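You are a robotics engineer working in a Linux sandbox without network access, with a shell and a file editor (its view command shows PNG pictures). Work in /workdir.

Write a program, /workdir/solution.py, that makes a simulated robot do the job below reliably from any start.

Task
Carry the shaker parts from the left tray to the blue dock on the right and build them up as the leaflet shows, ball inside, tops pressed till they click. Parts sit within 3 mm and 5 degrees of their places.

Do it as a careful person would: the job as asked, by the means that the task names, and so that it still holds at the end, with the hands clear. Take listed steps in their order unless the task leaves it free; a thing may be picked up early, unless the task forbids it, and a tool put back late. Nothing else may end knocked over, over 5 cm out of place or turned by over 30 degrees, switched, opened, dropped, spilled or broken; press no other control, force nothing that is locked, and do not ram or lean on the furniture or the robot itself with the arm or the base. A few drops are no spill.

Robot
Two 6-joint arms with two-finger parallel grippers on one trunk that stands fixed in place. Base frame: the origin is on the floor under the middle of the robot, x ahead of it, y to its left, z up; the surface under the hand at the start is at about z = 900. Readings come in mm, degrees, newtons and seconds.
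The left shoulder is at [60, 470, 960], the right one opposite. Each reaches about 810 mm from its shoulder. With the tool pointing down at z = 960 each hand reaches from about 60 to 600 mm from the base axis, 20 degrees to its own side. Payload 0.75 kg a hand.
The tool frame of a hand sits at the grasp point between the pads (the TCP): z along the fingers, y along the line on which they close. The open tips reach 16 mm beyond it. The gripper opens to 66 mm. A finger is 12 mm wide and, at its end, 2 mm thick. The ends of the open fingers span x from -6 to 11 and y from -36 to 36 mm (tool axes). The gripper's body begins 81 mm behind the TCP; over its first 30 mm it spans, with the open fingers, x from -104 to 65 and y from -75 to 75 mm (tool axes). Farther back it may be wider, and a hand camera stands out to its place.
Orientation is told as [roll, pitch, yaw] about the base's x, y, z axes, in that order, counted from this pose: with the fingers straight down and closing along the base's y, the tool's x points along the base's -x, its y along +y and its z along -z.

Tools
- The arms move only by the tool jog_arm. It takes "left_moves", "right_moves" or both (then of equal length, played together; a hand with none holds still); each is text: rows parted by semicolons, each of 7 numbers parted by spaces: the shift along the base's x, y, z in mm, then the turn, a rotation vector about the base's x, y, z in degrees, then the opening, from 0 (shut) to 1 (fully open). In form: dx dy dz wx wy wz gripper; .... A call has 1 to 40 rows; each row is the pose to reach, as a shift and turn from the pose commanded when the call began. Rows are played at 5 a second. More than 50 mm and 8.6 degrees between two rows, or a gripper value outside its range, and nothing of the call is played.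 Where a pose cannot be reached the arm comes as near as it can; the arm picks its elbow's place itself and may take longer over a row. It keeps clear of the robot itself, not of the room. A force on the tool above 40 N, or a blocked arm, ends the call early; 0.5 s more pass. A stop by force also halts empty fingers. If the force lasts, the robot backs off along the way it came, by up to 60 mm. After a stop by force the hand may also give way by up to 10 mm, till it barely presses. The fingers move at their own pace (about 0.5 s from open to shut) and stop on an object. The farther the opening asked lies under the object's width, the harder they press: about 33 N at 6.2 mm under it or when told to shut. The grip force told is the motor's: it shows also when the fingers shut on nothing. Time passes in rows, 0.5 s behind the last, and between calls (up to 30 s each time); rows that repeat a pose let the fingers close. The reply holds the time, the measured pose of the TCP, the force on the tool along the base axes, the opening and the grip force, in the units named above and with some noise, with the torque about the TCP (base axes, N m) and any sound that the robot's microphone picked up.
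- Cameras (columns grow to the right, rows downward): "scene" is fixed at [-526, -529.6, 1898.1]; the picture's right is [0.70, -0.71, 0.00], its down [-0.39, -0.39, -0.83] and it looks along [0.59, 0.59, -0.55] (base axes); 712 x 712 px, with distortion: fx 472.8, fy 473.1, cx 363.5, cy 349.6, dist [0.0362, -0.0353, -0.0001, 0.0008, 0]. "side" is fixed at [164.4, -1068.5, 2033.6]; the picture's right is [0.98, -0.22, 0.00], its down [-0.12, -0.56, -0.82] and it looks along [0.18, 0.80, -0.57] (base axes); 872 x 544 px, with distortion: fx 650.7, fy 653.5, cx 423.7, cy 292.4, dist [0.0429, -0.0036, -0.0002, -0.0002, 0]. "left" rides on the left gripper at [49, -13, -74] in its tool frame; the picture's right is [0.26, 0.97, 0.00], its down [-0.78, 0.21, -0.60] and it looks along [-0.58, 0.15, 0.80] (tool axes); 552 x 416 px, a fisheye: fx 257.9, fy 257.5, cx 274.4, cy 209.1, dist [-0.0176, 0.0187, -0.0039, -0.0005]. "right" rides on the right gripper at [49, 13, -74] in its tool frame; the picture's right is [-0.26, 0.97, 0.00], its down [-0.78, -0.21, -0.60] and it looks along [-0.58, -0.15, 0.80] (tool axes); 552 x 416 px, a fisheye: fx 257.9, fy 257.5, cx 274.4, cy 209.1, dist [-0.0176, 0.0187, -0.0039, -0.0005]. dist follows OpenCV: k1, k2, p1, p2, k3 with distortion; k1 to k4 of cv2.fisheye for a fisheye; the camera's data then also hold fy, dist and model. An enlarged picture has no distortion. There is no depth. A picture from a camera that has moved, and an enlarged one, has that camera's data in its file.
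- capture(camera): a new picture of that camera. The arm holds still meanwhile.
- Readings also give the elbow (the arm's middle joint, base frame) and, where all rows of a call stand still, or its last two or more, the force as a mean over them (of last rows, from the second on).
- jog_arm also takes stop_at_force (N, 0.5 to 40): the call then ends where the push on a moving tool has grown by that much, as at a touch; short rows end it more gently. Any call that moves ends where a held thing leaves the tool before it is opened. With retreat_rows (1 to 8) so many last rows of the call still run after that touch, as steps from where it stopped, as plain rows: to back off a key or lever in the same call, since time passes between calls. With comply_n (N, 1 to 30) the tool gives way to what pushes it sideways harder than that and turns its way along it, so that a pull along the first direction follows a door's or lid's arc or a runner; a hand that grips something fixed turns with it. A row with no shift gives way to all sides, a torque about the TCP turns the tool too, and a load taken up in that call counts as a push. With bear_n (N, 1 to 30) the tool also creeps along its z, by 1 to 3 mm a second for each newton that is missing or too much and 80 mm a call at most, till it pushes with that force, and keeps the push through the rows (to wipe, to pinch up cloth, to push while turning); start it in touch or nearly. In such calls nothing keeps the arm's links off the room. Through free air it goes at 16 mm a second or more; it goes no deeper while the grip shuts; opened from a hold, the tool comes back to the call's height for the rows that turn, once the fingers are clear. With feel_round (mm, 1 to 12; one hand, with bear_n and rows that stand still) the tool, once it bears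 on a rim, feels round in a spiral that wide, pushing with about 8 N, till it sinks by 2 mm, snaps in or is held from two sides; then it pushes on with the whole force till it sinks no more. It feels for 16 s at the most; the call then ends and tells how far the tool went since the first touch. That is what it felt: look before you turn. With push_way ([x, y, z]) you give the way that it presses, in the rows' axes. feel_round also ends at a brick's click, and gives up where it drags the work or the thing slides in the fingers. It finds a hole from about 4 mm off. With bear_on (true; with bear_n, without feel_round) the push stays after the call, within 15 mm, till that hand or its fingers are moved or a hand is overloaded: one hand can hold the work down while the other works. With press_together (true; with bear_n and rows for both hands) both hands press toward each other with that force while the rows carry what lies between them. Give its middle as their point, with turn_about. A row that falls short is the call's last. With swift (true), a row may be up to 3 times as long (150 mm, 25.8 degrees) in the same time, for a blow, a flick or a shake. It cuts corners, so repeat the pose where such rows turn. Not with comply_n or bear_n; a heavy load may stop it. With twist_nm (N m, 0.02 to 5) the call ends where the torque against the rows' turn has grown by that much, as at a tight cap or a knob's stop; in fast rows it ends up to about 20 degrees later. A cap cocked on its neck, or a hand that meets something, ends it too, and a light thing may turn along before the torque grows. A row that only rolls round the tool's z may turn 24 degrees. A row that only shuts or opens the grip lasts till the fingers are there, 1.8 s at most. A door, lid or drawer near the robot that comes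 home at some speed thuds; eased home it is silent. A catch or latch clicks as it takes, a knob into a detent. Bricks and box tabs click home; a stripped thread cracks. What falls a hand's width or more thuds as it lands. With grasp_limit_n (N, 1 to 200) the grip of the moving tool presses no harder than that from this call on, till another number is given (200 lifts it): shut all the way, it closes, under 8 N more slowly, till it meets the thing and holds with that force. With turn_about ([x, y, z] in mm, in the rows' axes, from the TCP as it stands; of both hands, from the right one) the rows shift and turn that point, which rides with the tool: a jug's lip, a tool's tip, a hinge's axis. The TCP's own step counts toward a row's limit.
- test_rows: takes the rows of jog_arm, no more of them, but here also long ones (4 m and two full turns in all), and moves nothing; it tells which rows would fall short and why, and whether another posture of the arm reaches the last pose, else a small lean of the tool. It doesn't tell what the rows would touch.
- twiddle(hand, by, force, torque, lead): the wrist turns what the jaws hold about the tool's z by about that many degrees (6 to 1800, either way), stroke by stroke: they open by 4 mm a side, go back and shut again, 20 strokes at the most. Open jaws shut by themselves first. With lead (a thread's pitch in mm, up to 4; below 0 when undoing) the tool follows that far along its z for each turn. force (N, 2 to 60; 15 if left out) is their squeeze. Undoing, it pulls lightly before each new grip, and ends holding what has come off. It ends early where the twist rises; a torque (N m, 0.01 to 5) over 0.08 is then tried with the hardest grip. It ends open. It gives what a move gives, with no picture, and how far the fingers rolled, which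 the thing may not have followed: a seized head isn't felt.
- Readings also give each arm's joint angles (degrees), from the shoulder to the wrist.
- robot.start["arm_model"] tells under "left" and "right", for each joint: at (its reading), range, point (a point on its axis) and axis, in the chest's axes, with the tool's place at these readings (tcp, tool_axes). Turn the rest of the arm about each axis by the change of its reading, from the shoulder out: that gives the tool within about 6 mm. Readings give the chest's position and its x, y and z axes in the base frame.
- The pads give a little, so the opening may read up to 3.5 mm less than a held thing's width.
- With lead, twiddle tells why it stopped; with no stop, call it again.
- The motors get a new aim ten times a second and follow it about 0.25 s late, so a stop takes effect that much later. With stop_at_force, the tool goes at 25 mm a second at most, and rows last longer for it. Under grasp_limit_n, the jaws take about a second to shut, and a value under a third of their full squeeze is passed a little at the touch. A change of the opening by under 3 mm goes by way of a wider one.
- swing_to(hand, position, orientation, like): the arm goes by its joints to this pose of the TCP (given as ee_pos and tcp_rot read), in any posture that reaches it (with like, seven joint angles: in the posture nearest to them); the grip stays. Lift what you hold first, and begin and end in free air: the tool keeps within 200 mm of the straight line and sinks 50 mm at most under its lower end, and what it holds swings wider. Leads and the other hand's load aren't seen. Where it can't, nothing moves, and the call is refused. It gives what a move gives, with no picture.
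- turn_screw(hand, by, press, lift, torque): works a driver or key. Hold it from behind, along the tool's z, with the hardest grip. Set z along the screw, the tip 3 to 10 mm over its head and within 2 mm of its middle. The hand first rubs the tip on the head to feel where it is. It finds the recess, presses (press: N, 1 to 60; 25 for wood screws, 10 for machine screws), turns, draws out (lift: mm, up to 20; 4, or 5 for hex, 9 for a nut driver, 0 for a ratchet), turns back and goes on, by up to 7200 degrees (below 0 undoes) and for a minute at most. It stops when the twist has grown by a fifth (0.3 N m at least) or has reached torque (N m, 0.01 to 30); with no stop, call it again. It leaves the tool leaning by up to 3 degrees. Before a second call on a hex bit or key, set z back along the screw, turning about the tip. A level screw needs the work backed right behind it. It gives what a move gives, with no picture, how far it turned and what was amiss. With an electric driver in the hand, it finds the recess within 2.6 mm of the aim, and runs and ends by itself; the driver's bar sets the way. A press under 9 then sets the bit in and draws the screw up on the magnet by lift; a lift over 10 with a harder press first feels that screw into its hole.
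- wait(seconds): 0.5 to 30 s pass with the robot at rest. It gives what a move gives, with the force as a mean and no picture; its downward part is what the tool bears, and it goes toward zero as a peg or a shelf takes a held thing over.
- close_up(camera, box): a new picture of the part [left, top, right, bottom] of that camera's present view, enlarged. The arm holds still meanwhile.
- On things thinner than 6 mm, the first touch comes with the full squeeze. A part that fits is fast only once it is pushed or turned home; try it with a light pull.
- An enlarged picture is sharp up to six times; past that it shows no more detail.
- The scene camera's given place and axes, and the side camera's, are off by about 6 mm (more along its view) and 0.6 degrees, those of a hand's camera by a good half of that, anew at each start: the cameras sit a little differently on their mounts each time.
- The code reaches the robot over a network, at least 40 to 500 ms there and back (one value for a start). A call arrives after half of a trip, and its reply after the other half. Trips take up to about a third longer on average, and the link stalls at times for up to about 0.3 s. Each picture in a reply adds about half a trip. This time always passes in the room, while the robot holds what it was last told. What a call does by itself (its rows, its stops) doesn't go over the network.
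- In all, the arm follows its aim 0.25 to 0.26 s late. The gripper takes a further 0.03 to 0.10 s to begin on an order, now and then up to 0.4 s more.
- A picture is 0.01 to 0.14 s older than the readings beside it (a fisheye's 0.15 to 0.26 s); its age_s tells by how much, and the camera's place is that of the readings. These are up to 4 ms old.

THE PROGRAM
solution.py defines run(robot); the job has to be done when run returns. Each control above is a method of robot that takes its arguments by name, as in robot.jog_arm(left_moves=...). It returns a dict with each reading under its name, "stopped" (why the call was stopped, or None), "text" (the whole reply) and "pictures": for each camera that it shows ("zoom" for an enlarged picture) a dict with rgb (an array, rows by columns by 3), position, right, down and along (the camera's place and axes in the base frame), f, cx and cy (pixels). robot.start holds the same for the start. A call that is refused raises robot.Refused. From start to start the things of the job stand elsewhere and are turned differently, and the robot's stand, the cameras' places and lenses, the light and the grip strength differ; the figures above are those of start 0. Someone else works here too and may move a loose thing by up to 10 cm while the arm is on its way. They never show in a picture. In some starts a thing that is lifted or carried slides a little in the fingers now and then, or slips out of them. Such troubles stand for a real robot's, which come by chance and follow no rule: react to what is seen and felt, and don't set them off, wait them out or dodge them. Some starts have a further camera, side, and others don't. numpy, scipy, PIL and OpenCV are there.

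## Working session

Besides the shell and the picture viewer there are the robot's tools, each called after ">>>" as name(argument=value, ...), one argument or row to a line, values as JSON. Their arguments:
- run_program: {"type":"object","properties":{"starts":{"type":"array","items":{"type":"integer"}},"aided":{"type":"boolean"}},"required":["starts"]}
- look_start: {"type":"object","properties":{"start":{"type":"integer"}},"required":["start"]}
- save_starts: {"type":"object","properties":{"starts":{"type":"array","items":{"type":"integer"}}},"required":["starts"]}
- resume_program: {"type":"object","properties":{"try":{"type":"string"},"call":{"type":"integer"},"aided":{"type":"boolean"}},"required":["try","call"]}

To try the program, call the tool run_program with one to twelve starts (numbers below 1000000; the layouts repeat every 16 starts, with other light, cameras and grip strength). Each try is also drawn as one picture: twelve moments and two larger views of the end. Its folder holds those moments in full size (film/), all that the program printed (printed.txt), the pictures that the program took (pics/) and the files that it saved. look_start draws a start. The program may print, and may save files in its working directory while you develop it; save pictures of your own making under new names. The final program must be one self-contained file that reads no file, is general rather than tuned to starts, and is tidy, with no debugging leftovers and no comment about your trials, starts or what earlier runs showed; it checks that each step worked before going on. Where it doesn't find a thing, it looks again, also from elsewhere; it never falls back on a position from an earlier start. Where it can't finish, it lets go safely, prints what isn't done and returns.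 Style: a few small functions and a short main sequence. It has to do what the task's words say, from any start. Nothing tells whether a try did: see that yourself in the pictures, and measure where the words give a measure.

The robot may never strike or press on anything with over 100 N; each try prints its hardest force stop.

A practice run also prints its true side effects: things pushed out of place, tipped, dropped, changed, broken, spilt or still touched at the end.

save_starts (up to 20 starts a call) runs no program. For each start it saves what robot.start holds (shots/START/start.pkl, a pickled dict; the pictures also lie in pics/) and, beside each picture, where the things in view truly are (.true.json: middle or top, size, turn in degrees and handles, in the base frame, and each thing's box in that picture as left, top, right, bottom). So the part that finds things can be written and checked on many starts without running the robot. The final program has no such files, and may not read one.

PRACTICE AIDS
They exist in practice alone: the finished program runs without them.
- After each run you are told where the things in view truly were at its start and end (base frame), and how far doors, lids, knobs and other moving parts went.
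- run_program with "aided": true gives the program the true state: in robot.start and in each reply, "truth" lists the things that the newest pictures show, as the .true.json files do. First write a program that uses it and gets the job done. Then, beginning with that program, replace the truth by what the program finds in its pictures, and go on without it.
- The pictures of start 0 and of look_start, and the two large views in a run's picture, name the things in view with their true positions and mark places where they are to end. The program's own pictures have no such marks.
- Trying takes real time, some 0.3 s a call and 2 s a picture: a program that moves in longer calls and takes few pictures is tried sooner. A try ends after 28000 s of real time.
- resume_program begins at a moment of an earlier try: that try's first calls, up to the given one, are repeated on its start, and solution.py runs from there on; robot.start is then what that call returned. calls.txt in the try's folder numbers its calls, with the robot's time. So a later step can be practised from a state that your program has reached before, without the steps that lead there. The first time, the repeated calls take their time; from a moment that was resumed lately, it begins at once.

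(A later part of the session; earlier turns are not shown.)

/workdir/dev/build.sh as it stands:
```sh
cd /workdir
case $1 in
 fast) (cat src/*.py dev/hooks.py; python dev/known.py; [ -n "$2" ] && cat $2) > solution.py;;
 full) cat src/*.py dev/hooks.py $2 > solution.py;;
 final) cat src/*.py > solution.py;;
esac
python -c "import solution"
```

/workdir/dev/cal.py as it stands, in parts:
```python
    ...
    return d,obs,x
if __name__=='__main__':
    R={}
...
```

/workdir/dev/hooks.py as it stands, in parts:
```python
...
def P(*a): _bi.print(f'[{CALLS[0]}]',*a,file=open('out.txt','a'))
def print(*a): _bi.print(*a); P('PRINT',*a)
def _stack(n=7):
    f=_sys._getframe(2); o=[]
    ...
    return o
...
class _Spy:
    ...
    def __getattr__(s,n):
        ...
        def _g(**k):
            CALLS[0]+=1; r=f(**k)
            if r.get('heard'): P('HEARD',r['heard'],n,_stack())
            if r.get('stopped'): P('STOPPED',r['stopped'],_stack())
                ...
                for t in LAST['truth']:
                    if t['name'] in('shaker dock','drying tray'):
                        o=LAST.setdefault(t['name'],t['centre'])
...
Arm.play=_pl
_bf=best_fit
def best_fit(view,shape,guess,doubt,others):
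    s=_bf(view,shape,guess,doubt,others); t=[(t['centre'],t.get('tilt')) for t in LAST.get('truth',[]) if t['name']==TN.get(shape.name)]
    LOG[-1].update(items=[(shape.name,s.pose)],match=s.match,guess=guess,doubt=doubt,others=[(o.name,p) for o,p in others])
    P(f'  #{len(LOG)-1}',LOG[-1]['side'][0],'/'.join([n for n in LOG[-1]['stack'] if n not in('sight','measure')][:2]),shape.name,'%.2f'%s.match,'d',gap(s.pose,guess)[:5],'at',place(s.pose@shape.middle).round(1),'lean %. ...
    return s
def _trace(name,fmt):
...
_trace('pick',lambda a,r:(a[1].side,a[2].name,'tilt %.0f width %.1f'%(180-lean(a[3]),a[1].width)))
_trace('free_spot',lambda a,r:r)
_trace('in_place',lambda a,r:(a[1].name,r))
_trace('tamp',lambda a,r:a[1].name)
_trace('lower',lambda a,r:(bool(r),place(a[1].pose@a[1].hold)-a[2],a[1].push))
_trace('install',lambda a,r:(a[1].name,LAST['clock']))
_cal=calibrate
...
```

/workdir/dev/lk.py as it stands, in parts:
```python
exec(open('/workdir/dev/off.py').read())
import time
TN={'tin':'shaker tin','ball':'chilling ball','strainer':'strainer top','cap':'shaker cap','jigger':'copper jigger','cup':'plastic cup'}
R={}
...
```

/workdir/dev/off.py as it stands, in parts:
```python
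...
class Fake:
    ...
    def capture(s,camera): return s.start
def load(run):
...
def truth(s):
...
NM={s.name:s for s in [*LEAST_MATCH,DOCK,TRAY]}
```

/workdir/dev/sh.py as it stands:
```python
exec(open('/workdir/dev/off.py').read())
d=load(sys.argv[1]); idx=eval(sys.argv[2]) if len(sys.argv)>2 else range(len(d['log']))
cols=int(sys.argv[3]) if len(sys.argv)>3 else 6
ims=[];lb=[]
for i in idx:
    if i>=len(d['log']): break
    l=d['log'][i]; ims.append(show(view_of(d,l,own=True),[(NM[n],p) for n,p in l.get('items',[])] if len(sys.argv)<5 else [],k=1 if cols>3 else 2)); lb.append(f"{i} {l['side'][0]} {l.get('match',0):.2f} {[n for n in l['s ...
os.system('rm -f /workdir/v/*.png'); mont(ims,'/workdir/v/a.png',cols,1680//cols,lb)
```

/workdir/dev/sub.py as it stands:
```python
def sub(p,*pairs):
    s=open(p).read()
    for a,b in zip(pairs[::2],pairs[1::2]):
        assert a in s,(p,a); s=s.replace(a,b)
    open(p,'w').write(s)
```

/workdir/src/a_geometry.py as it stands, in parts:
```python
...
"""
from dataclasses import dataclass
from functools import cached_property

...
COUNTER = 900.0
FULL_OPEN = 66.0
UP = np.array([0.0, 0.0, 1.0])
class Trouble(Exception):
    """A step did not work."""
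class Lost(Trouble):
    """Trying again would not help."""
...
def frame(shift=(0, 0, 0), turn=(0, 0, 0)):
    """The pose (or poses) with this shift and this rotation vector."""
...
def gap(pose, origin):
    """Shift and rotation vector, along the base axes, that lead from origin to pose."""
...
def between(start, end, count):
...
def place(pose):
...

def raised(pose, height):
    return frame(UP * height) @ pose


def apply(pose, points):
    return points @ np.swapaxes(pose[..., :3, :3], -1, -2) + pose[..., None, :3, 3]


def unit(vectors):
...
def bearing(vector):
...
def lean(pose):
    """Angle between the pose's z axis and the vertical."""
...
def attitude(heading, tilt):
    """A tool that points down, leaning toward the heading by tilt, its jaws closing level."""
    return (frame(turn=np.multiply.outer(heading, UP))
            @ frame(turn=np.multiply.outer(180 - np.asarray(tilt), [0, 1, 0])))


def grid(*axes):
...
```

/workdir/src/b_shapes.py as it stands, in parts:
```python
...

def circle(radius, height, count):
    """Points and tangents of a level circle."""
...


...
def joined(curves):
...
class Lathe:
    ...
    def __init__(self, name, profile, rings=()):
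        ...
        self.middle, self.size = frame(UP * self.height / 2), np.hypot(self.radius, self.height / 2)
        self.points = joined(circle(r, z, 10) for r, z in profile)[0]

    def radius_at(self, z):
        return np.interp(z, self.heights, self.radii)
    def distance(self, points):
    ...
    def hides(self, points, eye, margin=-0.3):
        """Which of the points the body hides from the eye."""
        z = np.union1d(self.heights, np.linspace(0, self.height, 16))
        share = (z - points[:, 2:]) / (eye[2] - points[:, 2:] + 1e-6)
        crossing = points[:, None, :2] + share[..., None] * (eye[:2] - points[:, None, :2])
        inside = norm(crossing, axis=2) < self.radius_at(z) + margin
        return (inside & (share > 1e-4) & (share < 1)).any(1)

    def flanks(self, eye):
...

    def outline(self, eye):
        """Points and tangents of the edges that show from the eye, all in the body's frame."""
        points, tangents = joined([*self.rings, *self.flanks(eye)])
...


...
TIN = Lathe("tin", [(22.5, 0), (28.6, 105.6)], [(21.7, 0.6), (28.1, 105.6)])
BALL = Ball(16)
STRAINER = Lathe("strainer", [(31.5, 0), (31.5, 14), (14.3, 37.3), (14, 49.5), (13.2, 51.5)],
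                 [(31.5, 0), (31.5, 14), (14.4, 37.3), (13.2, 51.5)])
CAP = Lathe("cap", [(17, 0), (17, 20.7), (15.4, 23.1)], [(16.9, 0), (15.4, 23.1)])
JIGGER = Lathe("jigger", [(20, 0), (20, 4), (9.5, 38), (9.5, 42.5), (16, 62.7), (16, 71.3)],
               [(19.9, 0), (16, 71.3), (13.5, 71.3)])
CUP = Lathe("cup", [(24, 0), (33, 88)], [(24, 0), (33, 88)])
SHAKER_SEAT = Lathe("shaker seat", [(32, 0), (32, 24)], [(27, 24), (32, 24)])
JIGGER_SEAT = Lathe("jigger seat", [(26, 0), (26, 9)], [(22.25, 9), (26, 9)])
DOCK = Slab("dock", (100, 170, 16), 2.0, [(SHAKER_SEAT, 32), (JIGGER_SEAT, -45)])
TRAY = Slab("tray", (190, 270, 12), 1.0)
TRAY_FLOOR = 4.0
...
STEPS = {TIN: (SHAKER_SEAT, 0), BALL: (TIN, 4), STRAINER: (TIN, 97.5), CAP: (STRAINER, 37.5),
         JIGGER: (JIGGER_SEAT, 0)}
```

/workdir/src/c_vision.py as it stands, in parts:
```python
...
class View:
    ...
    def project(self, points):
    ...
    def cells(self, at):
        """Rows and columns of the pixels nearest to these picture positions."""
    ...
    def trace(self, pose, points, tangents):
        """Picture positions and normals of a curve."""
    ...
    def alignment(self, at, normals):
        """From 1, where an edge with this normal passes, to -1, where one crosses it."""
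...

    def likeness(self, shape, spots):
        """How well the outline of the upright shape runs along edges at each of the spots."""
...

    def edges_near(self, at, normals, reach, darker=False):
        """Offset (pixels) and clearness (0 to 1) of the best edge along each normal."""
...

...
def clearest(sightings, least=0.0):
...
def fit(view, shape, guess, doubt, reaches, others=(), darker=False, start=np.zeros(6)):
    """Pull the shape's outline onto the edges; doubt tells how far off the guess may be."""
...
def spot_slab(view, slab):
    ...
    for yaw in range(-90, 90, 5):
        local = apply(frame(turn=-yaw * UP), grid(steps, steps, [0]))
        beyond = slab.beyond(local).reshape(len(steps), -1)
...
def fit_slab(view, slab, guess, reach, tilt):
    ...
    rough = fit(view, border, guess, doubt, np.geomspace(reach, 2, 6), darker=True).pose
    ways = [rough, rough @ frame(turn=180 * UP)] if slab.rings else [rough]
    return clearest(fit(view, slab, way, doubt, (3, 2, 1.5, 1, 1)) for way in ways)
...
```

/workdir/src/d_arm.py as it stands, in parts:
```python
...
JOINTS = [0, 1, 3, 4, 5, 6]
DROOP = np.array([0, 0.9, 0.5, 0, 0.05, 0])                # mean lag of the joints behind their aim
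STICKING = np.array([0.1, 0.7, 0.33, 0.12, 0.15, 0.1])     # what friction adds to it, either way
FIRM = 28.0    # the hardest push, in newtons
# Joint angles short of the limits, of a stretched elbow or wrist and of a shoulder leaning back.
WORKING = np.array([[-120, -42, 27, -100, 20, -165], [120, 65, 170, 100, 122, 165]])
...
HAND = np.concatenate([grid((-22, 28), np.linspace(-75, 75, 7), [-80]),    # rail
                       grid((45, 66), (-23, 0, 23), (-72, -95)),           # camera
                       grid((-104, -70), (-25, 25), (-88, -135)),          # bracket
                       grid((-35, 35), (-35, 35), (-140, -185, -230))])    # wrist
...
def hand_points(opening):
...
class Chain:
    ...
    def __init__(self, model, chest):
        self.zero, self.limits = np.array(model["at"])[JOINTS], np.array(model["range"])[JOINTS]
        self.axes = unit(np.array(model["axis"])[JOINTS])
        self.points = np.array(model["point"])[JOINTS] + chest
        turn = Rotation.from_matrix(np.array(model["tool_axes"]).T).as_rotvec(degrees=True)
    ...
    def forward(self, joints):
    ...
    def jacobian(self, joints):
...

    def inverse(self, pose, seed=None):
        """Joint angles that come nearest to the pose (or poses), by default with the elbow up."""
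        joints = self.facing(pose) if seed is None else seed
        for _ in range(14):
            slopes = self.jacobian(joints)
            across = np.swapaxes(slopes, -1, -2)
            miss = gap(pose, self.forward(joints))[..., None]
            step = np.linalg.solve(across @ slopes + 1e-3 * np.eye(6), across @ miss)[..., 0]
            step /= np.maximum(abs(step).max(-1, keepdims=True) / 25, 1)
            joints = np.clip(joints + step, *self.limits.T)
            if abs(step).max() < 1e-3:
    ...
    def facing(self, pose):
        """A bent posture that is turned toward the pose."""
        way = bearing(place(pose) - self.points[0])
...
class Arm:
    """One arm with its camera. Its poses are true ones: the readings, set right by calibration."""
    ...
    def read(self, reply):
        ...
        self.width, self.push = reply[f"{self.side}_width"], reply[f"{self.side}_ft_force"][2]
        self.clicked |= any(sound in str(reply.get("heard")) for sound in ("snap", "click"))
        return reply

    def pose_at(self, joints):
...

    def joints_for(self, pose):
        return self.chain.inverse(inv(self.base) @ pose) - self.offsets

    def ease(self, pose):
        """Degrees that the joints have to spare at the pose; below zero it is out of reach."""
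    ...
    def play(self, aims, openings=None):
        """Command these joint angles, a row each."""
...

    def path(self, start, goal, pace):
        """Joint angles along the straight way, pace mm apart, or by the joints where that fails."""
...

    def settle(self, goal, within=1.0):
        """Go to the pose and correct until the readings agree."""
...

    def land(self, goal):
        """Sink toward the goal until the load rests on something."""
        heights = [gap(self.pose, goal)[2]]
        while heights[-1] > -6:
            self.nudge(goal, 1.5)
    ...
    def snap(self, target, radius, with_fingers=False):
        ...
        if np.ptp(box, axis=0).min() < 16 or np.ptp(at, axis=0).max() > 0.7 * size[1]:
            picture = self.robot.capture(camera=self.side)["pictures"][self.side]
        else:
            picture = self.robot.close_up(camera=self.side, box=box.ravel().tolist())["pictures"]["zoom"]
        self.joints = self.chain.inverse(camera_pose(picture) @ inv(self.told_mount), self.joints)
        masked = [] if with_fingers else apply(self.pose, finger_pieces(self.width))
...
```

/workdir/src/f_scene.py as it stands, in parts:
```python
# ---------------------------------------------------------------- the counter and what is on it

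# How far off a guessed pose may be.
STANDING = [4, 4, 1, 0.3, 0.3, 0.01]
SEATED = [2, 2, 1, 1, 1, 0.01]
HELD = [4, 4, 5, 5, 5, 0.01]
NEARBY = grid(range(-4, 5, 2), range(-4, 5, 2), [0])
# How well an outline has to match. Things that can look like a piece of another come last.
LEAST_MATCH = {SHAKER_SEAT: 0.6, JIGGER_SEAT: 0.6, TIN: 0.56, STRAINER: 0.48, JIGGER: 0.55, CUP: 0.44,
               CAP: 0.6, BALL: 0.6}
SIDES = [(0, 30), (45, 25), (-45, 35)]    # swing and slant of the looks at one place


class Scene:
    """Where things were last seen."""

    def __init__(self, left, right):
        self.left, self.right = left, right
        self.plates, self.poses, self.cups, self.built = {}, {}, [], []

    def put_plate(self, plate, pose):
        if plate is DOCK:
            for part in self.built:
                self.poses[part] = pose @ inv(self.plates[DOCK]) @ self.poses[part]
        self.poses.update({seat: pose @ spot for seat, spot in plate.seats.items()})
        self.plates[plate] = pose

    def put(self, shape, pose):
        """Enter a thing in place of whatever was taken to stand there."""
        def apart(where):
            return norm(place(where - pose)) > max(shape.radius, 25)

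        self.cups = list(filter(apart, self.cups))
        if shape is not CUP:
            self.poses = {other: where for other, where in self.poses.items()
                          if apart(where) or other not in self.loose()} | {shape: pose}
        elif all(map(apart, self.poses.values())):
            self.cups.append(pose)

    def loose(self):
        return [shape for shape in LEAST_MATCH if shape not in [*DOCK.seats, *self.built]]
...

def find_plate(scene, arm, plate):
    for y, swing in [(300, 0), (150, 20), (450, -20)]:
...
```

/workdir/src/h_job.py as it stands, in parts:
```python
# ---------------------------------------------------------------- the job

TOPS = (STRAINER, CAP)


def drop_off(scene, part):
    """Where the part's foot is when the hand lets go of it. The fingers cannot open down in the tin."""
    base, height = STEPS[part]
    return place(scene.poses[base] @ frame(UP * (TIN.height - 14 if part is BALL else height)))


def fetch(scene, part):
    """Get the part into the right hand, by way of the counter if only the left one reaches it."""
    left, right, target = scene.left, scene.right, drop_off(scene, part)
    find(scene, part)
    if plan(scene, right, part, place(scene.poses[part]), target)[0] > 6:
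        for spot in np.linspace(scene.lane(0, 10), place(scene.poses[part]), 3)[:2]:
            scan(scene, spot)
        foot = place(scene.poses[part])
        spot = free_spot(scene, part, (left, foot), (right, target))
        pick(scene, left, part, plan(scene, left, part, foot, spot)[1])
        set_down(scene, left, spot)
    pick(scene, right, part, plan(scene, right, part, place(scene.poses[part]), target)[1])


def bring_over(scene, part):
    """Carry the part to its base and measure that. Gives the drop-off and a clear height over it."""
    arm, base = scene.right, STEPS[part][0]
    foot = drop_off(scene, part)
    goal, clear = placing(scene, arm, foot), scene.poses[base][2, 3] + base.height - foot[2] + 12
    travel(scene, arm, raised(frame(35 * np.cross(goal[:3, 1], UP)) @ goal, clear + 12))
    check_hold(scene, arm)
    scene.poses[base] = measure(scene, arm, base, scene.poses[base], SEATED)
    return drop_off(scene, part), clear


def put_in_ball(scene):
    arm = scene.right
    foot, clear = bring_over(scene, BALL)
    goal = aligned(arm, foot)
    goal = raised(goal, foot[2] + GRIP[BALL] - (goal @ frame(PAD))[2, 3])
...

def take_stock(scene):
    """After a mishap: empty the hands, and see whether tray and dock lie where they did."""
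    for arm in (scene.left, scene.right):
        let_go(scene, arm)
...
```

```bash
cd /workdir && cp -r src src_018 && python - <<'E'
exec(open('dev/sub.py').read())
sub('src/a_geometry.py','from dataclasses import dataclass\n','from contextlib import suppress\nfrom dataclasses import dataclass\n',
'''def raised(pose, height):
    return frame(UP * height) @ pose
''','''def raised(pose, height):
    return frame(np.multiply.outer(height, UP)) @ pose


def spun(angle):
    return frame(turn=np.multiply.outer(angle, UP))
''',
'''    return (frame(turn=np.multiply.outer(heading, UP))
            @ frame(turn=np.multiply.outer(180 - np.asarray(tilt), [0, 1, 0])))
''','''    return spun(heading) @ frame(turn=np.multiply.outer(180 - np.asarray(tilt), [0, 1, 0]))
''')
sub('src/b_shapes.py',
'''        self.points = joined(circle(r, z, 10) for r, z in profile)[0]

''','''        self.points = joined(circle(r, z, 12) for r, z in profile)[0]
        self.lying = min(range(60, 130), key=lambda angle: self.centre(self.stance(angle))[2])
        self.tipping = np.degrees(np.arctan2(self.radii[0], self.height / 2))

    def centre(self, pose):
        return place(pose @ self.middle)

    def stance(self, angle):
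        """The pose in which the body leans by that angle on the ground, its middle over the origin."""
        pose = frame(turn=(0, angle, 0)) @ inv(self.middle)
        return raised(pose, -apply(pose, self.points)[:, 2].min())

    def rests(self):
        """The ways in which it can come to rest after a fall."""
        return np.array([self.stance(0), self.stance(180), *spun(range(0, 360, 8)) @ self.stance(self.lying)])

    def leavings(self):
        """The ways in which a hand can leave it: standing, about to right itself, or lying."""
        angles = [self.lying, -self.lying, *np.linspace(-0.5, 0.5, 5) * self.tipping]
        return np.concatenate([SPINS @ self.stance(angle) for angle in angles])

''',
'''        z = np.union1d(self.heights, np.linspace(0, self.height, 16))
        share = (z - points[:, 2:]) / (eye[2] - points[:, 2:] + 1e-6)
        crossing = points[:, None, :2] + share[..., None] * (eye[:2] - points[:, None, :2])
        inside = norm(crossing, axis=2) < self.radius_at(z) + margin
        return (inside & (share > 1e-4) & (share < 1)).any(1)
''','''        ways = unit(eye - points)
        nearest = ((place(self.middle) - points) * ways).sum(1, keepdims=True)
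        steps = np.maximum(nearest + np.linspace(-self.size, self.size, 40), 1)
        return (self.distance(points[:, None] + steps[..., None] * ways[:, None]) < margin).any(1)
''',
'''    def outline(self, eye):
        centre = UP''','''    def rests(self):
        return SPINS[:1]

    def leavings(self):
        return SPINS

    def outline(self, eye):
        centre = UP''',
'''def circle(radius, height, count):''','''SPINS = spun(range(0, 360, 10))


def circle(radius, height, count):''',
'[(16.9, 0), (15.4, 23.1)])','[(14.3, 0), (16.9, 0), (15.4, 23.1)])')
s=open('src/c_vision.py').read()
a=s.index('    def likeness'); b=s.index('    def edges_near')
s=s[:a]+'''    def likeness(self, shape, poses):
        """How well the outline runs along edges, in poses that all turn one side to the eye."""
        points, tangents = shape.outline(place(inv(poses[0]) @ self.pose))
        return self.alignment(*self.trace(poses, points[::2], tangents[::2])).mean(1)

    def search(self, shape, spots, stances):
        """The poses on these spots in which the shape seems to show, the likeliest first."""
        spots = spots[self.clear[self.cells(self.project(spots + UP * shape.radius))] > 0]
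        poses = frame(spots) @ spun(bearing(spots - self.eye))
        bands = norm((spots - self.eye)[:, :2], axis=1) // 10
        likeness = np.zeros((len(spots), len(stances)))
        for band in np.unique(bands):
            for k, stance in enumerate(stances):
                likeness[bands == band, k] = self.likeness(shape, poses[bands == band] @ stance)
        while likeness.max(initial=0) > 0.35:
            best, k = np.unravel_index(likeness.argmax(), likeness.shape)
            yield poses[best] @ stances[k]
            likeness[norm(spots - spots[best], axis=1) < 1.5 * shape.radius] = 0

'''+s[b:]
s=s.replace('frame(turn=-yaw * UP)','spun(-yaw)').replace('frame(turn=180 * UP)','spun(180)')
open('src/c_vision.py','w').write(s)
sub('src/d_arm.py',
'FIRM = 28.0 ','FIRM = 33.0 ',
'''        self.zero, self.limits = np.array(model["at"])[JOINTS], np.array(model["range"])[JOINTS]
        self.axes = unit(np.array(model["axis"])[JOINTS])
''','''        self.zero, self.axes = np.array(model["at"])[JOINTS], unit(np.array(model["axis"])[JOINTS])
''',
'''    def inverse(self, pose, seed=None):
        """Joint angles that come nearest to the pose (or poses), by default with the elbow up."""
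        joints = self.facing(pose) if seed is None else seed
        for _ in range(14):
            slopes = self.jacobian(joints)
            across = np.swapaxes(slopes, -1, -2)
            miss = gap(pose, self.forward(joints))[..., None]
            step''','''    def inverse(self, pose, joints, low=-180, high=180):
        """The joint angles, sought from the given ones, that come nearest to the pose (or poses)."""
        for _ in range(14):
            slopes, miss = self.jacobian(joints), gap(pose, self.forward(joints))[..., None]
            free = np.where((slopes * miss).sum(-2) > 0, joints < high, joints > low)
            slopes = slopes * free[..., None, :]
            across = np.swapaxes(slopes, -1, -2)
            step''',
'np.clip(joints + step, *self.limits.T)','np.clip(joints + step, low, high)',
'"""A bent posture that is turned toward the pose."""','"""A posture with the elbow up that is turned toward the pose."""',
'''    def joints_for(self, pose):
        return self.chain.inverse(inv(self.base) @ pose) - self.offsets
''','''    def joints_for(self, pose, near=None):
        pose, limits = inv(self.base) @ pose, WORKING + [[-2], [2]] + self.offsets
        start = self.chain.facing(pose) if near is None else near + self.offsets
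        return self.chain.inverse(pose, start, *limits) - self.offsets
''')
s=open('src/d_arm.py').read()
a=s.index('    def path('); b=s.index('    def settle')
s=s[:a]+'''    def path(self, goal, pace):
        """Joint angles along the straight way, pace mm apart, or by the joints where that fails."""
        way = gap(goal, self.pose)
        count = int(max(norm(way[:3]) / pace, norm(way[3:]) / 6)) + 2
        poses = between(self.pose, goal, count)
        path = np.array([self.joints, *self.joints_for(poses[1:])])
        if abs(gap(poses, self.pose_at(path))).max() > 15 or abs(np.diff(path, axis=0)).max() > 30:
            return np.linspace(path[0], path[-1], int(abs(path[-1] - path[0]).sum() / 6) + count)
        return path

    def follow(self, path):
        """Go through these joint angles, aiming ahead of the joints' droop and friction."""
        steps = np.diff(path, axis=0)
        lag = np.clip(self.joints - self.aim, self.droop - STICKING, self.droop + STICKING)
        aims = [self.aim]
        for joints, step in zip(path, [steps[0], *steps]):
            lag = np.where(abs(step) > 0.03, self.droop - np.sign(step) * STICKING, lag)
            stride = gap(self.pose_at(joints - lag), self.pose_at(aims[-1]))
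            rows = int(max(norm(stride[:3]) / 42, norm(stride[3:]) / 7.5)) + 1
            aims.extend(np.linspace(aims[-1], joints - lag, rows + 1)[1:])
        aims.append(aims[-1])
        for first in range(1, len(aims), 40):
            self.play(aims[first:first + 40])
        lag = self.joints - self.aim
        if norm(gap(*self.pose_at(path[[0, -1]]))) < 40:
            self.droop = np.clip(self.droop, lag - STICKING, lag + STICKING)
        else:
            self.droop = (self.droop + DROOP) / 2

    def move(self, goal, pace=25.0):
        self.follow(self.path(goal, pace))

'''+s[b:]
open('src/d_arm.py','w').write(s)
sub('src/d_arm.py',
'''        self.clicked |= any(sound in str(reply.get("heard")) for sound in ("snap", "click"))
        return reply
''','''        return self.listen(reply)

    def listen(self, reply):
        self.clicked |= any(sound in str(reply.get("heard")) for sound in ("snap", "click"))
        return reply
''',
'''            picture = self.robot.capture(camera=self.side)["pictures"][self.side]
        else:
            picture = self.robot.close_up(camera=self.side, box=box.ravel().tolist())["pictures"]["zoom"]
''','''            picture = self.listen(self.robot.capture(camera=self.side))["pictures"][self.side]
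        else:
            reply = self.robot.close_up(camera=self.side, box=box.ravel().tolist())
            picture = self.listen(reply)["pictures"]["zoom"]
''')
E
python - <<'E'
s=open('/workdir/src/f_scene.py').read()
tail=s[s.index('def find_plate'):]
open('/workdir/src/f_scene.py','w').write('''# ---------------------------------------------------------------- the counter and what is on it

# How far off a guessed pose may be.
STANDING = [4, 4, 1, 0.3, 0.3, 0.3]
SEATED = [2, 2, 1, 1, 1, 1]
HELD = [4, 4, 5, 5, 5, 5]
ASKEW = [6, 6, 5, 10, 10, 10]
NEARBY = frame(grid(range(-4, 5, 2), range(-4, 5, 2), [0]))
# How well an outline has to match. Things that can look like a piece of another come last.
LEAST_MATCH = {SHAKER_SEAT: 0.6, JIGGER_SEAT: 0.6, TIN: 0.56, STRAINER: 0.5, JIGGER: 0.6, CUP: 0.44,
               CAP: 0.6, BALL: 0.6}
SIDES = [(0, 30), (45, 25), (-45, 35)]    # swing and slant of the looks at one place


class Scene:
    """Where things were last seen."""

    def __init__(self, left, right):
        self.arms = self.left, self.right = left, right
        self.plates, self.poses, self.cups, self.built = {}, {}, [], []
        self.fallen = None    # the part that need not be upright any more

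    def put_plate(self, plate, pose):
        if plate is DOCK:
            for part in self.built:
                self.poses[part] = pose @ inv(self.plates[DOCK]) @ self.poses[part]
        self.poses.update({seat: pose @ spot for seat, spot in plate.seats.items()})
        self.plates[plate] = pose

    def put(self, shape, pose):
        """Enter a thing in place of whatever was taken to stand there; a cup displaces no part."""
        def apart(other, where):
            return norm((other.centre(where) - shape.centre(pose))[:2]) > 28

        self.cups = [where for where in self.cups if apart(CUP, where)]
        if shape is not CUP:
            self.poses = {other: where for other, where in self.poses.items()
                          if apart(other, where) or other not in self.loose()} | {shape: pose}
        elif all(apart(*thing) for thing in self.poses.items()):
            self.cups.append(pose)

    def loose(self):
        return [shape for shape in LEAST_MATCH if shape not in [*DOCK.seats, *self.built]]

    def things(self):
        return [*self.poses.items(), *((CUP, pose) for pose in self.cups)]

    def goal(self, part):
        base, height = STEPS[part]
        return self.poses[base] @ frame(UP * height)

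    def lane(self, ahead, y):
        """A point on the counter, so far ahead of the line through tray and dock."""
        dock, tray = place(self.plates[DOCK]), place(self.plates[TRAY])
        return np.array([np.interp(y, (dock[1], tray[1]), (dock[0], tray[0])) + ahead, y, COUNTER])

    def beyond(self, plate, points):
        return plate.beyond(apply(inv(self.plates[plate]), points))

    def on_ground(self, points):
        level = (COUNTER + TRAY_FLOOR * (self.beyond(TRAY, points) < 0)
                 + DOCK.height * (self.beyond(DOCK, points) < 0))
        return np.c_[points[:, :2], level]

    def spot(self, part):
        """The point of the ground under the part's middle."""
        return self.on_ground(part.centre(self.poses[part])[None])[0]

    def room(self, points, but_at=None):
        """Least distance of each set of points from all that stands on the counter."""
        z = points[..., 2] - COUNTER
        distances = [shape.distance(apply(inv(pose), points)) for shape, pose in self.things()
                     if but_at is None or norm((shape.centre(pose) - but_at)[:2]) > 15]
        if self.plates:
            distances += [np.maximum(abs(self.beyond(TRAY, points) + 2) - 2, z - TRAY.height),
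                          np.maximum(self.beyond(DOCK, points), z - DOCK.height)]
        return np.min([z + 10, *distances], axis=(0, -1))

    def explains(self, view, shape, guess):
        """Whether a known thing accounts for what looks like the shape in this pose."""
        rank, centre = list(LEAST_MATCH).index, shape.centre(guess)
        return any(norm(shape.centre(pose) - centre) < 8 if other is shape
                   else other.hides(apply(inv(pose), centre), place(inv(pose) @ view.pose))[0]
                   and (other not in self.loose() or view.likeness(other, NEARBY @ pose).max() > 0.2)
                   for other, pose in self.things() if rank(other) <= rank(shape))


def travel(scene, arm, goal):
    """Go to the pose, rising over whatever is in the way. A load is carried no higher than need be."""
    path, points = arm.path(goal, 25), hand_points(arm.width)
    route, lifts = arm.pose_at(path), np.zeros(len(path))
    if arm.load:
        points = np.concatenate([points, apply(arm.hold, arm.load.points)])
        heights = route[:, 2, 3] - route[[0, -1], 2, 3].min()
        route, lifts[[0, -1]] = raised(route, -heights), heights[[0, -1]]
    for lift in range(0, 300, 10):
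        lifts = np.maximum(lifts, (lift + 10) * (scene.room(apply(raised(route, lift), points)) < 30))
    steps = np.arange(len(path))
    route = raised(route, (lifts - 25 * np.maximum(abs(steps - steps[:, None]) - 1, 0)).max(1))
    if route[0, 2, 3] > arm.pose[2, 3] + 5:
        arm.move(route[0])
    arm.follow(arm.joints_for(route, path))
    if route[-1, 2, 3] > goal[2, 3] + 5:
        arm.move(goal)


def park(scene, arm):
    home = frame((250, 430 * arm.sign, COUNTER + 300)) @ attitude(-10 * arm.sign, 5)
    if norm(gap(home, arm.pose)) > 40:
        if arm.pose[2, 3] < COUNTER + 170:
            arm.move(raised(arm.pose, COUNTER + 200 - arm.pose[2, 3]))
        travel(scene, arm, home)


def make_way(scene, arm):
    park(scene, scene.left if arm is scene.right else scene.right)


def approach(scene, arm, target, swing, slant, distance):
    """Go to where the camera sees the target about so."""
    changes = grid([0, -15, 15, -30, 30], range(-20, 41, 5), range(-80, 201, 40))
    poses = arm.viewpoint(target, *(changes + [swing, slant, distance]).T)
    cost = (norm(changes / [20, 10, 60], axis=1) + 10 * np.maximum(-arm.ease(poses), 0)
            + 100 * np.maximum(COUNTER + 170 - poses[:, 2, 3], 0)
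            + 100 * np.maximum(35 - scene.room(apply(poses, hand_points(FULL_OPEN))), 0))
    make_way(scene, arm)
    travel(scene, arm, poses[cost.argmin()])
    if arm.opening < FULL_OPEN:
        arm.grip(FULL_OPEN)
    arm.rest()


def look(scene, arm, target, radius, swing=0, slant=30, distance=360):
    approach(scene, arm, target, swing, slant, distance)
    return arm.snap(target, radius)


def sightings(scene, arm, shape, *guesses):
    """Fit the shape in an enlarged picture, from each of the guesses, given as (pose, doubt)."""
    centre = shape.centre(guesses[0][0])
    view = arm.snap(centre, shape.size + 12)
    others = [(other, pose) for other, pose in scene.things()
              if other is not shape and other.distance(apply(inv(pose), centre))[0] > 0]
    if arm.load not in (None, shape):
        others.append((arm.load, arm.pose @ arm.hold))
    return [best_fit(view, shape, pose, doubt, others) for pose, doubt in guesses]


def sight(scene, arm, shape, *guesses):
    """The best sighting; the first guess stands unless another matches clearly better."""
    first, *others = sightings(scene, arm, shape, *guesses)
    return clearest(others, first.match + 0.06) or first


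def measure(scene, arm, shape, *guesses):
    """The pose of a thing that has to be near the guess."""
    arm.rest()
    sighting = sight(scene, arm, shape, *guesses)
    if sighting.match < 0.85 * LEAST_MATCH[shape]:
        raise Trouble(f"the {shape.name} does not show where it was expected")
    return sighting.pose


def scan(scene, target, swing=0, slant=30):
    """Look at the counter round the target and take note of what is there."""
    arm = scene.left if target[1] > 0 else scene.right
    view = look(scene, arm, target + 20 * UP, 170, swing, slant)
    steps = np.arange(-170, 171, 2.5)
    spots = scene.on_ground(target + grid(steps, steps, [0]))
    for shape in scene.loose():
        fallen = shape is scene.fallen
        for guess in view.search(shape, spots, shape.rests() if fallen else SPINS[:1]):
            guesses = [(guess, STANDING)] + fallen * [(guess, ASKEW), (guess @ shape.stance(180), ASKEW)]
            glance = clearest(fit(view, shape, *each, (4, 2.5, 1.5)) for each in guesses)
            if glance.match > LEAST_MATCH[shape] - 0.1 and not scene.explains(view, shape, guess):
                sighting = sight(scene, arm, shape, *guesses)
                if sighting.match > LEAST_MATCH[shape]:
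                    scene.put(shape, sighting.pose)
            if shape in scene.poses and norm(shape.centre(scene.poses[shape] - guess)) < 15:
                break


def scan_for(scene, part, target, side):
    """Where the part is, if a fresh look at the target shows it."""
    scene.poses.pop(part, None)
    scan(scene, target, *side)
    return scene.spot(part) if part in scene.poses else None


def confirmed(scene, part, spot, sides):
    for side in sides:
        again = scan_for(scene, part, spot, side)
        if again is not None and norm(again - spot) < 8:
            return True
        spot = spot if again is None else again
    return False


def find(scene, part):
    """Look for the part where it was last seen, then all over the counter, till two looks agree."""
    tray, dock = place(scene.plates[TRAY]), place(scene.plates[DOCK])
    centre = scene.spot(part) if part in scene.poses else tray
    tiles = sorted((scene.lane(ahead, y) for ahead in (-50, 110)
                    for y in np.arange(tray[1] + 240, dock[1] - 200, -160)),
                   key=lambda tile: norm(tile - centre))
    looks = [(centre, side) for side in SIDES if part in scene.poses]
    for target, side in looks + [(tile, side) for side in SIDES for tile in tiles]:
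        spot = scan_for(scene, part, target, side)
        if spot is not None and confirmed(scene, part, spot, sorted(SIDES, key=side.__eq__)):
            return
    raise Lost(f"the {part.name} is nowhere to be seen")


'''+tail)
E
cat > src/g_handling.py <<'E'
# ---------------------------------------------------------------- handling

PAD = np.array([3.5, 0, 12])    # where the fingers touch what they hold, in the tool's frame
TIP = np.array([3.5, 0, 16])
GRIP = {TIN: 82, BALL: 16.5, STRAINER: 44.5, CAP: 14, JIGGER: 60}    # height of the pads on a part


def girth(part):
    """Width of what the fingers have to pass and hold."""
    return 2 * part.radius_at(np.linspace(GRIP[part], part.height)).max()


def gape(part):
    return min(girth(part) + 14, FULL_OPEN)


def hover(part, pose, tool):
    """How far the tool has to rise for its fingertips to be clear of the part."""
    return apply(pose, part.points)[:, 2].max() - apply(tool, TIP)[0, 2] + 18


def awkwardness(scene, arm, part, poses, holds):
    """What speaks against holding the part in each pose (rows) with each hold (columns)."""
    tools, centre = poses[:, None] @ inv(holds), part.centre(poses[0])
    costs = np.full(tools.shape[:2], np.inf)
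    usable = (lean(tools) > 110) & (abs(tools[..., 2, 1]) <= abs(tools[..., 2, 1]).min() + 0.09)
    tools = tools[usable]
    ends = np.array([tools, raised(tools, 40)])
    room = np.minimum(scene.room(apply(ends, hand_points(gape(part))), centre),
                      scene.room(apply(ends, HAND), centre) - 10).min(0)
    swing = (bearing(tools[:, :3, 1]) - bearing(centre - arm.shoulder) + 90) % 360 - 180
    costs[usable] = (((180 - lean(tools)) / 20) ** 2 + (swing / 90) ** 2
                     + np.exp((8 - arm.ease(ends).min(0)) / 4) + np.exp((14 - room) / 3))
    return costs


def drawback(scene, part, poses):
    """What speaks against leaving the part so: it will rock, or has to be turned once more."""
    away = (bearing(poses[:, :3, 2]) - bearing(place(poses) - scene.right.shoulder)) % 360 - 180
    rocking = 4 + (4 * lean(poses) / max(part.tipping, 1)) ** 2
    return np.select([lean(poses) < 1, lean(poses) < 45], [0, rocking], 40 + (away / 30) ** 2)


def plan(scene, arm, part, targets):
    """The least awkwardness of taking the part to one of the target poses, and the grasp for it."""
    holds = inv(raised(attitude(0, np.arange(-180, 180, 5)) @ frame(-PAD), GRIP[part]))
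    poses = scene.poses[part] @ SPINS
    first = awkwardness(scene, arm, part, poses, holds)
    handy = first.min(0) <= first.min() + 40
    later = awkwardness(scene, arm, part, targets, holds[handy]) + drawback(scene, part, targets)[:, None]
    costs = first[:, handy] + later.min(0)
    pose, hold = np.unravel_index(costs.argmin(), costs.shape)
    return costs.min(), poses[pose] @ inv(holds[handy][hold])


def placing(scene, arm, targets):
    """The handiest of these poses for the load."""
    costs = awkwardness(scene, arm, arm.load, targets, arm.hold[None])[:, 0]
    return targets[np.argmin(costs + drawback(scene, arm.load, targets))]


def holding(arm):
    return arm.load is not None and arm.width > arm.opening + 2


def check_hold(scene, arm):
    """See how the load sits in the fingers now."""
    part, pose = arm.load, arm.pose @ arm.hold
    if not holding(arm):
        raise Trouble(f"the {part.name} is not in the {arm.side} hand")
    doubts = [HELD[:3] + STANDING[3:]] if part is BALL else [HELD, ASKEW]
    pose = measure(scene, arm, part, *((pose, doubt) for doubt in doubts))
    arm.hold = inv(arm.pose) @ pose


def remeasure(scene, arm, part):
    pose = scene.poses[part]
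    guesses = [(pose, STANDING)] + (part is scene.fallen) * [(pose, HELD)]
    scene.poses[part] = measure(scene, arm, part, *guesses)
    return scene.poses[part]


def pick(scene, arm, part, grasp):
    """Come down on the part, looking again on the way, then take and lift it."""
    scene.poses[part] = scene.poses[part] @ spun(bearing((inv(scene.poses[part]) @ grasp)[:3, 1]) - 90)
    hold, above = inv(grasp) @ scene.poses[part], hover(part, scene.poses[part], grasp)
    make_way(scene, arm)
    travel(scene, arm, raised(grasp, above + 20))
    for height, opening, within in [(above, FULL_OPEN, 2), (0, gape(part), 1)]:
        grasp = remeasure(scene, arm, part) @ inv(hold)
        arm.grip(opening)
        arm.move(raised(grasp, height + 3), 8)
        arm.settle(raised(grasp, height), within)
    pose = remeasure(scene, arm, part)
    if norm(place(pose @ inv(hold) - arm.pose)) > 4:
        raise Trouble(f"the fingers did not get round the {part.name}")
    del scene.poses[part]
    arm.load, arm.hold = part, inv(arm.pose) @ pose
    arm.grip(girth(part) - 11, 5)
    arm.move(raised(arm.pose, 30), 10)
    check_hold(scene, arm)


def release(scene, arm):
    part = arm.load
    arm.relax(arm.pose)
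    scene.poses[part], arm.load = arm.pose @ arm.hold, None
    arm.grip(gape(part) if lean(scene.poses[part]) < 5 else FULL_OPEN, 6)
    arm.move(raised(arm.pose, hover(part, scene.poses[part], arm.pose) + 10), 8)
    arm.grip(FULL_OPEN)


def set_down(scene, arm, targets):
    part, target = arm.load, placing(scene, arm, targets)
    travel(scene, arm, raised(target @ inv(arm.hold), 25))
    with suppress(Trouble):
        check_hold(scene, arm)
    goal = target @ inv(arm.hold)
    arm.settle(raised(goal, 8), 3)
    arm.land(goal)
    if gap(arm.pose, goal)[2] > 12:
        raise Trouble(f"the {part.name} did not come down on the counter")
    scene.fallen = part if lean(target) > 1 else None
    release(scene, arm)


def free_spot(scene, part, arms):
    """The poses in which the part can be left at the best free place that these arms reach."""
    holds = inv(raised(attitude(0, np.array([0, 15, 30])) @ frame(-PAD), GRIP[part]))
    spots = [frame(scene.lane(ahead, y)) for ahead, y in grid([-45, 0, 45], range(-130, 71, 40))]
    wanted = 70 if part is scene.fallen else 40
    own = part.centre(scene.poses[part]) if part in scene.poses else None
    costs = [np.exp((wanted - scene.room(apply(raised(spot, wanted), part.points), own)) / 5)
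             + sum(awkwardness(scene, arm, part, spot @ SPINS, holds).min() for arm in arms)
             for spot in spots]
    return spots[np.argmin(costs)] @ part.leavings()


E
python - <<'E'
s=open('/workdir/src/h_job.py').read()
tail=s[s.index('def take_stock'):].replace('(scene.left, scene.right):','scene.arms:')
open('/workdir/src/h_job.py','w').write('''# ---------------------------------------------------------------- the job

TOPS = (STRAINER, CAP)


def drop_off(scene, part):
    """Where the part's foot is when the hand lets go of it. The fingers cannot open down in the tin."""
    base, height = STEPS[part]
    return place(scene.poses[base] @ frame(UP * (TIN.height - 20 if part is BALL else height)))


def shift(scene, part):
    """Put the part down between the arms, as upright as one grasp can get it."""
    middle, spot = scene.lane(0, 10), scene.spot(part)
    for target in np.linspace(middle, spot, int(norm(spot - middle) / 250) + 1, endpoint=False):
        scan(scene, target)
    if part not in scene.poses:
        raise Trouble(f"the {part.name} was taken for something else")
    targets = free_spot(scene, part, scene.arms)
    plans = {arm: plan(scene, arm, part, targets) for arm in scene.arms}
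    arm = min(plans, key=lambda arm: plans[arm][0])
    pick(scene, arm, part, plans[arm][1])
    set_down(scene, arm, targets)
    if scene.fallen:
        find(scene, part)
    else:
        scene.poses[part] = measure(scene, arm, part, (frame(scene.spot(part)), STANDING))


def fetch(scene, part):
    """Get the part upright into the right hand, by way of the counter where that takes it."""
    for bearable in (6, 40, 40, 40):
        cost, grasp = plan(scene, scene.right, part, frame(drop_off(scene, part)) @ SPINS)
        if cost < bearable and lean(scene.poses[part]) < 30:
            return pick(scene, scene.right, part, grasp)
        shift(scene, part)
    raise Trouble(f"the right hand cannot get at the {part.name}")


def bring_over(scene, part):
    """Carry the part to just above its base, which is measured anew. Gives the pose to lower it to."""
    arm, base = scene.right, STEPS[part][0]
    target = placing(scene, arm, frame(drop_off(scene, part)) @ SPINS)
    goal, clear = target @ inv(arm.hold), (scene.poses[base] - target)[2, 3] + base.height + 12
    travel(scene, arm, raised(frame(35 * np.cross(goal[:3, 1], UP)) @ goal, clear + 12))
    scene.poses[base] = measure(scene, arm, base, (scene.poses[base], SEATED))
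    target = frame(drop_off(scene, part) - place(target)) @ target
    arm.move(raised(target @ inv(arm.hold), clear + 6), 15)
    check_hold(scene, arm)
    arm.settle(raised(target @ inv(arm.hold), clear), 1.5)
    return target


def put_in_ball(scene):
    arm, target = scene.right, bring_over(scene, BALL)
    goal = target @ inv(arm.hold)
    goal = raised(goal, target[2, 3] + GRIP[BALL] - apply(goal, PAD)[0, 2])
    arm.settle(raised(goal, 7), 2)
    arm.land(goal, beyond=0)
    arm.grip(girth(BALL) + 4, 6)
    arm.grip(girth(BALL) - 11, 2)
    arm.move(raised(arm.pose, 50), 8)
    if holding(arm):
        raise Trouble("the ball stayed in the hand")
    scene.poses[BALL], arm.load = scene.goal(BALL), None


def put_on(scene, part):
    """Put the part onto its base, and press it home if it is a top."""
    arm = scene.right
    for _ in range(4):
        target = bring_over(scene, part)
        arm.land(target @ inv(arm.hold))
        check_hold(scene, arm)
        goal = target @ inv(arm.hold)
        if gap(arm.pose, goal)[2] < 5:
            if part in TOPS:
                arm.press(goal)
            arm.relax(goal)
            return release(scene, arm)
        arm.relax(arm.pose)
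    raise Trouble(f"the {part.name} does not go onto the {STEPS[part][0].name}")


def tamp(scene, part):
    """Press a top that lies loose on its base home with the fingertips."""
    arm, top = scene.right, place(scene.poses[part]) + UP * part.height
    goal = frame(top) @ attitude(bearing(top - arm.shoulder), 0) @ frame(-TIP)
    travel(scene, arm, raised(goal, 30))
    arm.grip(12)
    arm.settle(raised(goal, 8), 1.5)
    arm.land(goal)
    arm.press(goal)
    arm.relax(goal)
    arm.move(raised(goal, 30), 8)


def sits_right(scene, part):
    pose = scene.poses[part]
    return lean(pose) < 4 and norm(place(pose - scene.goal(part))) < (9 if part is BALL else 3)


def seen_at_goal(scene, part):
    """Whether the part shows at or about its place, from one side or another."""
    arm, goal, seen = scene.right, scene.goal(part), False
    guesses = [(goal, STANDING)] if part is BALL else [(goal, SEATED), (raised(goal, 6), ASKEW)]
    for swing in (0, -50, 50):
        approach(scene, arm, part.centre(goal), swing, *((0, 260) if part is BALL else (35, 200)))
        sighting = sight(scene, arm, part, *guesses)
        if sighting.match > LEAST_MATCH[part]:
            scene.poses[part], seen = sighting.pose, True
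        if sighting.match < 0.3 or seen and sits_right(scene, part):
            break
    return seen


def install(scene, part, again):
    """One step of the leaflet. After a mishap, the part may have got to its place by itself."""
    if not (again and seen_at_goal(scene, part)):
        find(scene, part)
    if not sits_right(scene, part):
        fetch(scene, part)
        scene.right.clicked = False
        if part is BALL:
            put_in_ball(scene)
        else:
            put_on(scene, part)
        if not (seen_at_goal(scene, part) and sits_right(scene, part)):
            scene.fallen = part
            raise Trouble(f"the {part.name} does not sit right")
    if part in TOPS and not scene.right.clicked:
        tamp(scene, part)
        if not scene.right.clicked:
            raise Trouble(f"the {part.name} did not click")
    scene.built.append(part)
    scene.right.clicked = False


def let_go(scene, arm):
    """Put what the hand still holds on the counter, and take the hand away."""
    part = arm.load
    if holding(arm):
        set_down(scene, arm, free_spot(scene, part, [arm]))
    elif part:
        scene.poses[part], arm.load = frame(scene.on_ground(place(arm.pose)[None])[0]), None
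    if part not in (None, BALL):
        scene.fallen = part
    park(scene, arm)


'''+tail)
exec(open('/workdir/dev/sub.py').read())
sub('/workdir/dev/hooks.py',
"_trace('free_spot',lambda a,r:r)\n_trace('in_place',","_trace('free_spot',lambda a,r:a[1].centre(r[0]))\n_trace('plan',lambda a,r:(a[1].side,a[2].name,'%.1f'%r[0],'tilt %.0f'%(180-lean(r[1]))))\n_trace('placing',lambda a,r:'lean %.0f tilt %.0f'%(lean(r),180-lean(r@inv(a[1].hold))))\n_trace('seen_at_goal',",
"_trace('lower',lambda a,r:(bool(r),place(a[1].pose@a[1].hold)-a[2],a[1].push))\n",
'''_land=Arm.land
def _ld(self,goal,*a,**k):
    _land(self,goal,*a,**k); P('landed',gap(self.pose,goal)[:3],self.push)
Arm.land=_ld
''',
'''_bf=best_fit
def best_fit(view,shape,guess,doubt,others):
    s=_bf(view,shape,guess,doubt,others); t=''','''_bf=best_fit; MATCHES=[]
def best_fit(view,shape,guess,doubt,others):
    s=_bf(view,shape,guess,doubt,others); MATCHES.append(round(float(s.match),2)); LAST['others']=others; return s
_sight=sight
def sight(scene,arm,shape,*guesses):
    MATCHES.clear(); s=_sight(scene,arm,shape,*guesses); (guess,doubt),others=guesses[0],LAST['others']; t=''',
"'%.2f'%s.match,'d'","'%.2f'%s.match,*([MATCHES] if len(MATCHES)>1 else []),'d'",
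"not in('sight','measure')","not in('sight','sightings','measure','remeasure')","def _stack(n=7)","def _stack(n=9)",
"P('HEARD',r['heard'],n,_stack())","P('HEARD',r['heard'],n,_stack(4),r.get('right_ft_force'))")
sub('/workdir/dev/sh.py',"not in('sight','measure')","not in('sight','sightings','measure','remeasure')")
E
cd /workdir; bash dev/build.sh fast; python -c "import scipy,sys;print(scipy.__version__,sys.version)"
```

```text
1.16.1 3.13.15 (main, Aug  5 2026, 12:25:43) [GCC 15.3.0]
```

```bash
cd /workdir && python - <<'E'
exec(open('dev/sub.py').read())
sub('src/d_arm.py','''    def land(self, goal):
        """Sink toward the goal until the load rests on something."""''','''    def land(self, goal, beyond=6):
        """Sink until the load rests on something, or the hand is so far beyond the goal."""''','while heights[-1] > -6:','while heights[-1] > -beyond:')
sub('src/f_scene.py','''    def loose(self):''','''    def upset(self, part):
        self.fallen = None if part is BALL else part

    def loose(self):''')
sub('src/g_handling.py','scene.fallen = part if lean(target) > 1 else None','scene.upset(part if lean(target) > 1 else None)',
'''    tools = tools[usable]
''','''    if not usable.any():
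        return costs
    tools = tools[usable]
''')
sub('src/h_job.py','''            scene.fallen = part
            raise''','''            scene.upset(part)
            raise''','''    if part not in (None, BALL):
        scene.fallen = part
''','''    if part:
        scene.upset(part)
''')
E
cat > dev/plantest.py <<'E'
exec(open('/workdir/dev/off.py').read())
import time
TN={'tin':'shaker tin','ball':'chilling ball','strainer':'strainer top','cap':'shaker cap','jigger':'copper jigger'}
d=load('018_start0'); L,R=d['arms']['left'],d['arms']['right']
def mk(s):
    T=truth(s); sc=Scene(L,R)
    sc.put_plate(DOCK,frame((*T['shaker dock']['centre'][:2],900))); sc.put_plate(TRAY,frame((*T['drying tray']['centre'][:2],900),(T['drying tray']['yaw']+90)*UP))
    for n,t in TN.items(): sc.poses[NM[n]]=frame((*T[t]['centre'][:2],T[t]['foot_top_z'][0]))
    sc.cups=[frame((*c[:2],900)) for c in T['cups']]
    return sc
def steps(sc,part):
    o=[]
    for k in range(3):
        tg=free_spot(sc,part,sc.arms); pl={a:plan(sc,a,part,tg) for a in sc.arms}; a=min(pl,key=lambda a:pl[a][0]); c,g=pl[a]
        pose=sc.poses.pop(part); pose=pose@spun(bearing((inv(pose)@g)[:3,1])-90); a.load,a.hold=part,inv(g)@pose
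        t=placing(sc,a,tg); a.load=None; sc.poses[part]=t
        o.append(f"{a.side[0]} c{c:.0f} tilt {180-lean(g):.0f}->{180-lean(t@inv(a.hold)):.0f} lean {lean(t):.0f} q6 {a.joints_for(g)[5]:.0f}->{a.joints_for(t@inv(a.hold))[5]:.0f}")
        if lean(t)<45: break
    return ' | '.join(o)
if __name__=='__main__':
  for part in (TIN,STRAINER,CAP,JIGGER):
    for st in [spun(y)@part.stance(part.lying) for y in (0,90,180,270)]+[part.stance(180)]:
        sc=mk(0); sc.fallen=part; sc.poses[part]=frame((400,-180,900))@st; t=time.time()
        print(part.name,part.lying,'%.0f'%bearing(st[:3,2]),'%.0f'%lean(st),steps(sc,part),'%.1fs'%(time.time()-t))
E
python dev/plantest.py
```

```text
Traceback (most recent call last):
  File "/workdir/dev/plantest.py", line 24, in <module>
    print(part.name,part.lying,'%.0f'%bearing(st[:3,2]),'%.0f'%lean(st),steps(sc,part),'%.1fs'%(time.time()-t))
                                                                        ~~~~~^^^^^^^^^
  File "/workdir/dev/plantest.py", line 14, in steps
    tg=free_spot(sc,part,sc.arms); pl={a:plan(sc,a,part,tg) for a in sc.arms}; a=min(pl,key=lambda a:pl[a][0]); c,g=pl[a]
  File "/workdir/src/g_handling.py", line 136, in free_spot
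    + sum(awkwardness(scene, arm, part, spot @ SPINS, holds).min() for arm in arms)
      ~~~^^^^^^^^^^^^^^^^^^^^^^^^^^^^^^^^^^^^^^^^^^^^^^^^^^^^^^^^^^^^^^^^^^^^^^^^^^
  File "/workdir/src/g_handling.py", line 136, in <genexpr>
    + sum(awkwardness(scene, arm, part, spot @ SPINS, holds).min() for arm in arms)
          ~~~~~~~~~~~^^^^^^^^^^^^^^^^^^^^^^^^^^^^^^^^^^^^^^^
  File "/workdir/src/g_handling.py", line 35, in awkwardness
    + np.exp((8 - arm.ease(ends).min(0)) / 4) + np.exp((14 - room) / 3))
                  ~~~~~~~~^^^^^^
  File "/workdir/src/d_arm.py", line 130, in ease
    joints = self.joints_for(pose)
  File "/workdir/src/d_arm.py", line 126, in joints_for
    return self.chain.inverse(pose, start, *limits) - self.offsets
           ~~~~~~~~~~~~~~~~~~^^^^^^^^^^^^^^^^^^^^^^
  File "/workdir/src/d_arm.py", line 64, in inverse
    slopes, miss = self.jacobian(joints), gap(pose, self.forward(joints))[..., None]
                                          ~~~^^^^^^^^^^^^^^^^^^^^^^^^^^^^
  File "/workdir/src/a_geometry.py", line 43, in gap
    turn = Rotation.from_matrix(pose[..., :3, :3] @ np.swapaxes(origin[..., :3, :3], -1, -2))
  File "scipy/spatial/transform/_rotation.pyx", line 1128, in scipy.spatial.transform._rotation.Rotation.from_matrix
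ValueError: Expected `matrix` to have shape (3, 3) or (N, 3, 3), got (2, 108, 3, 3)
```

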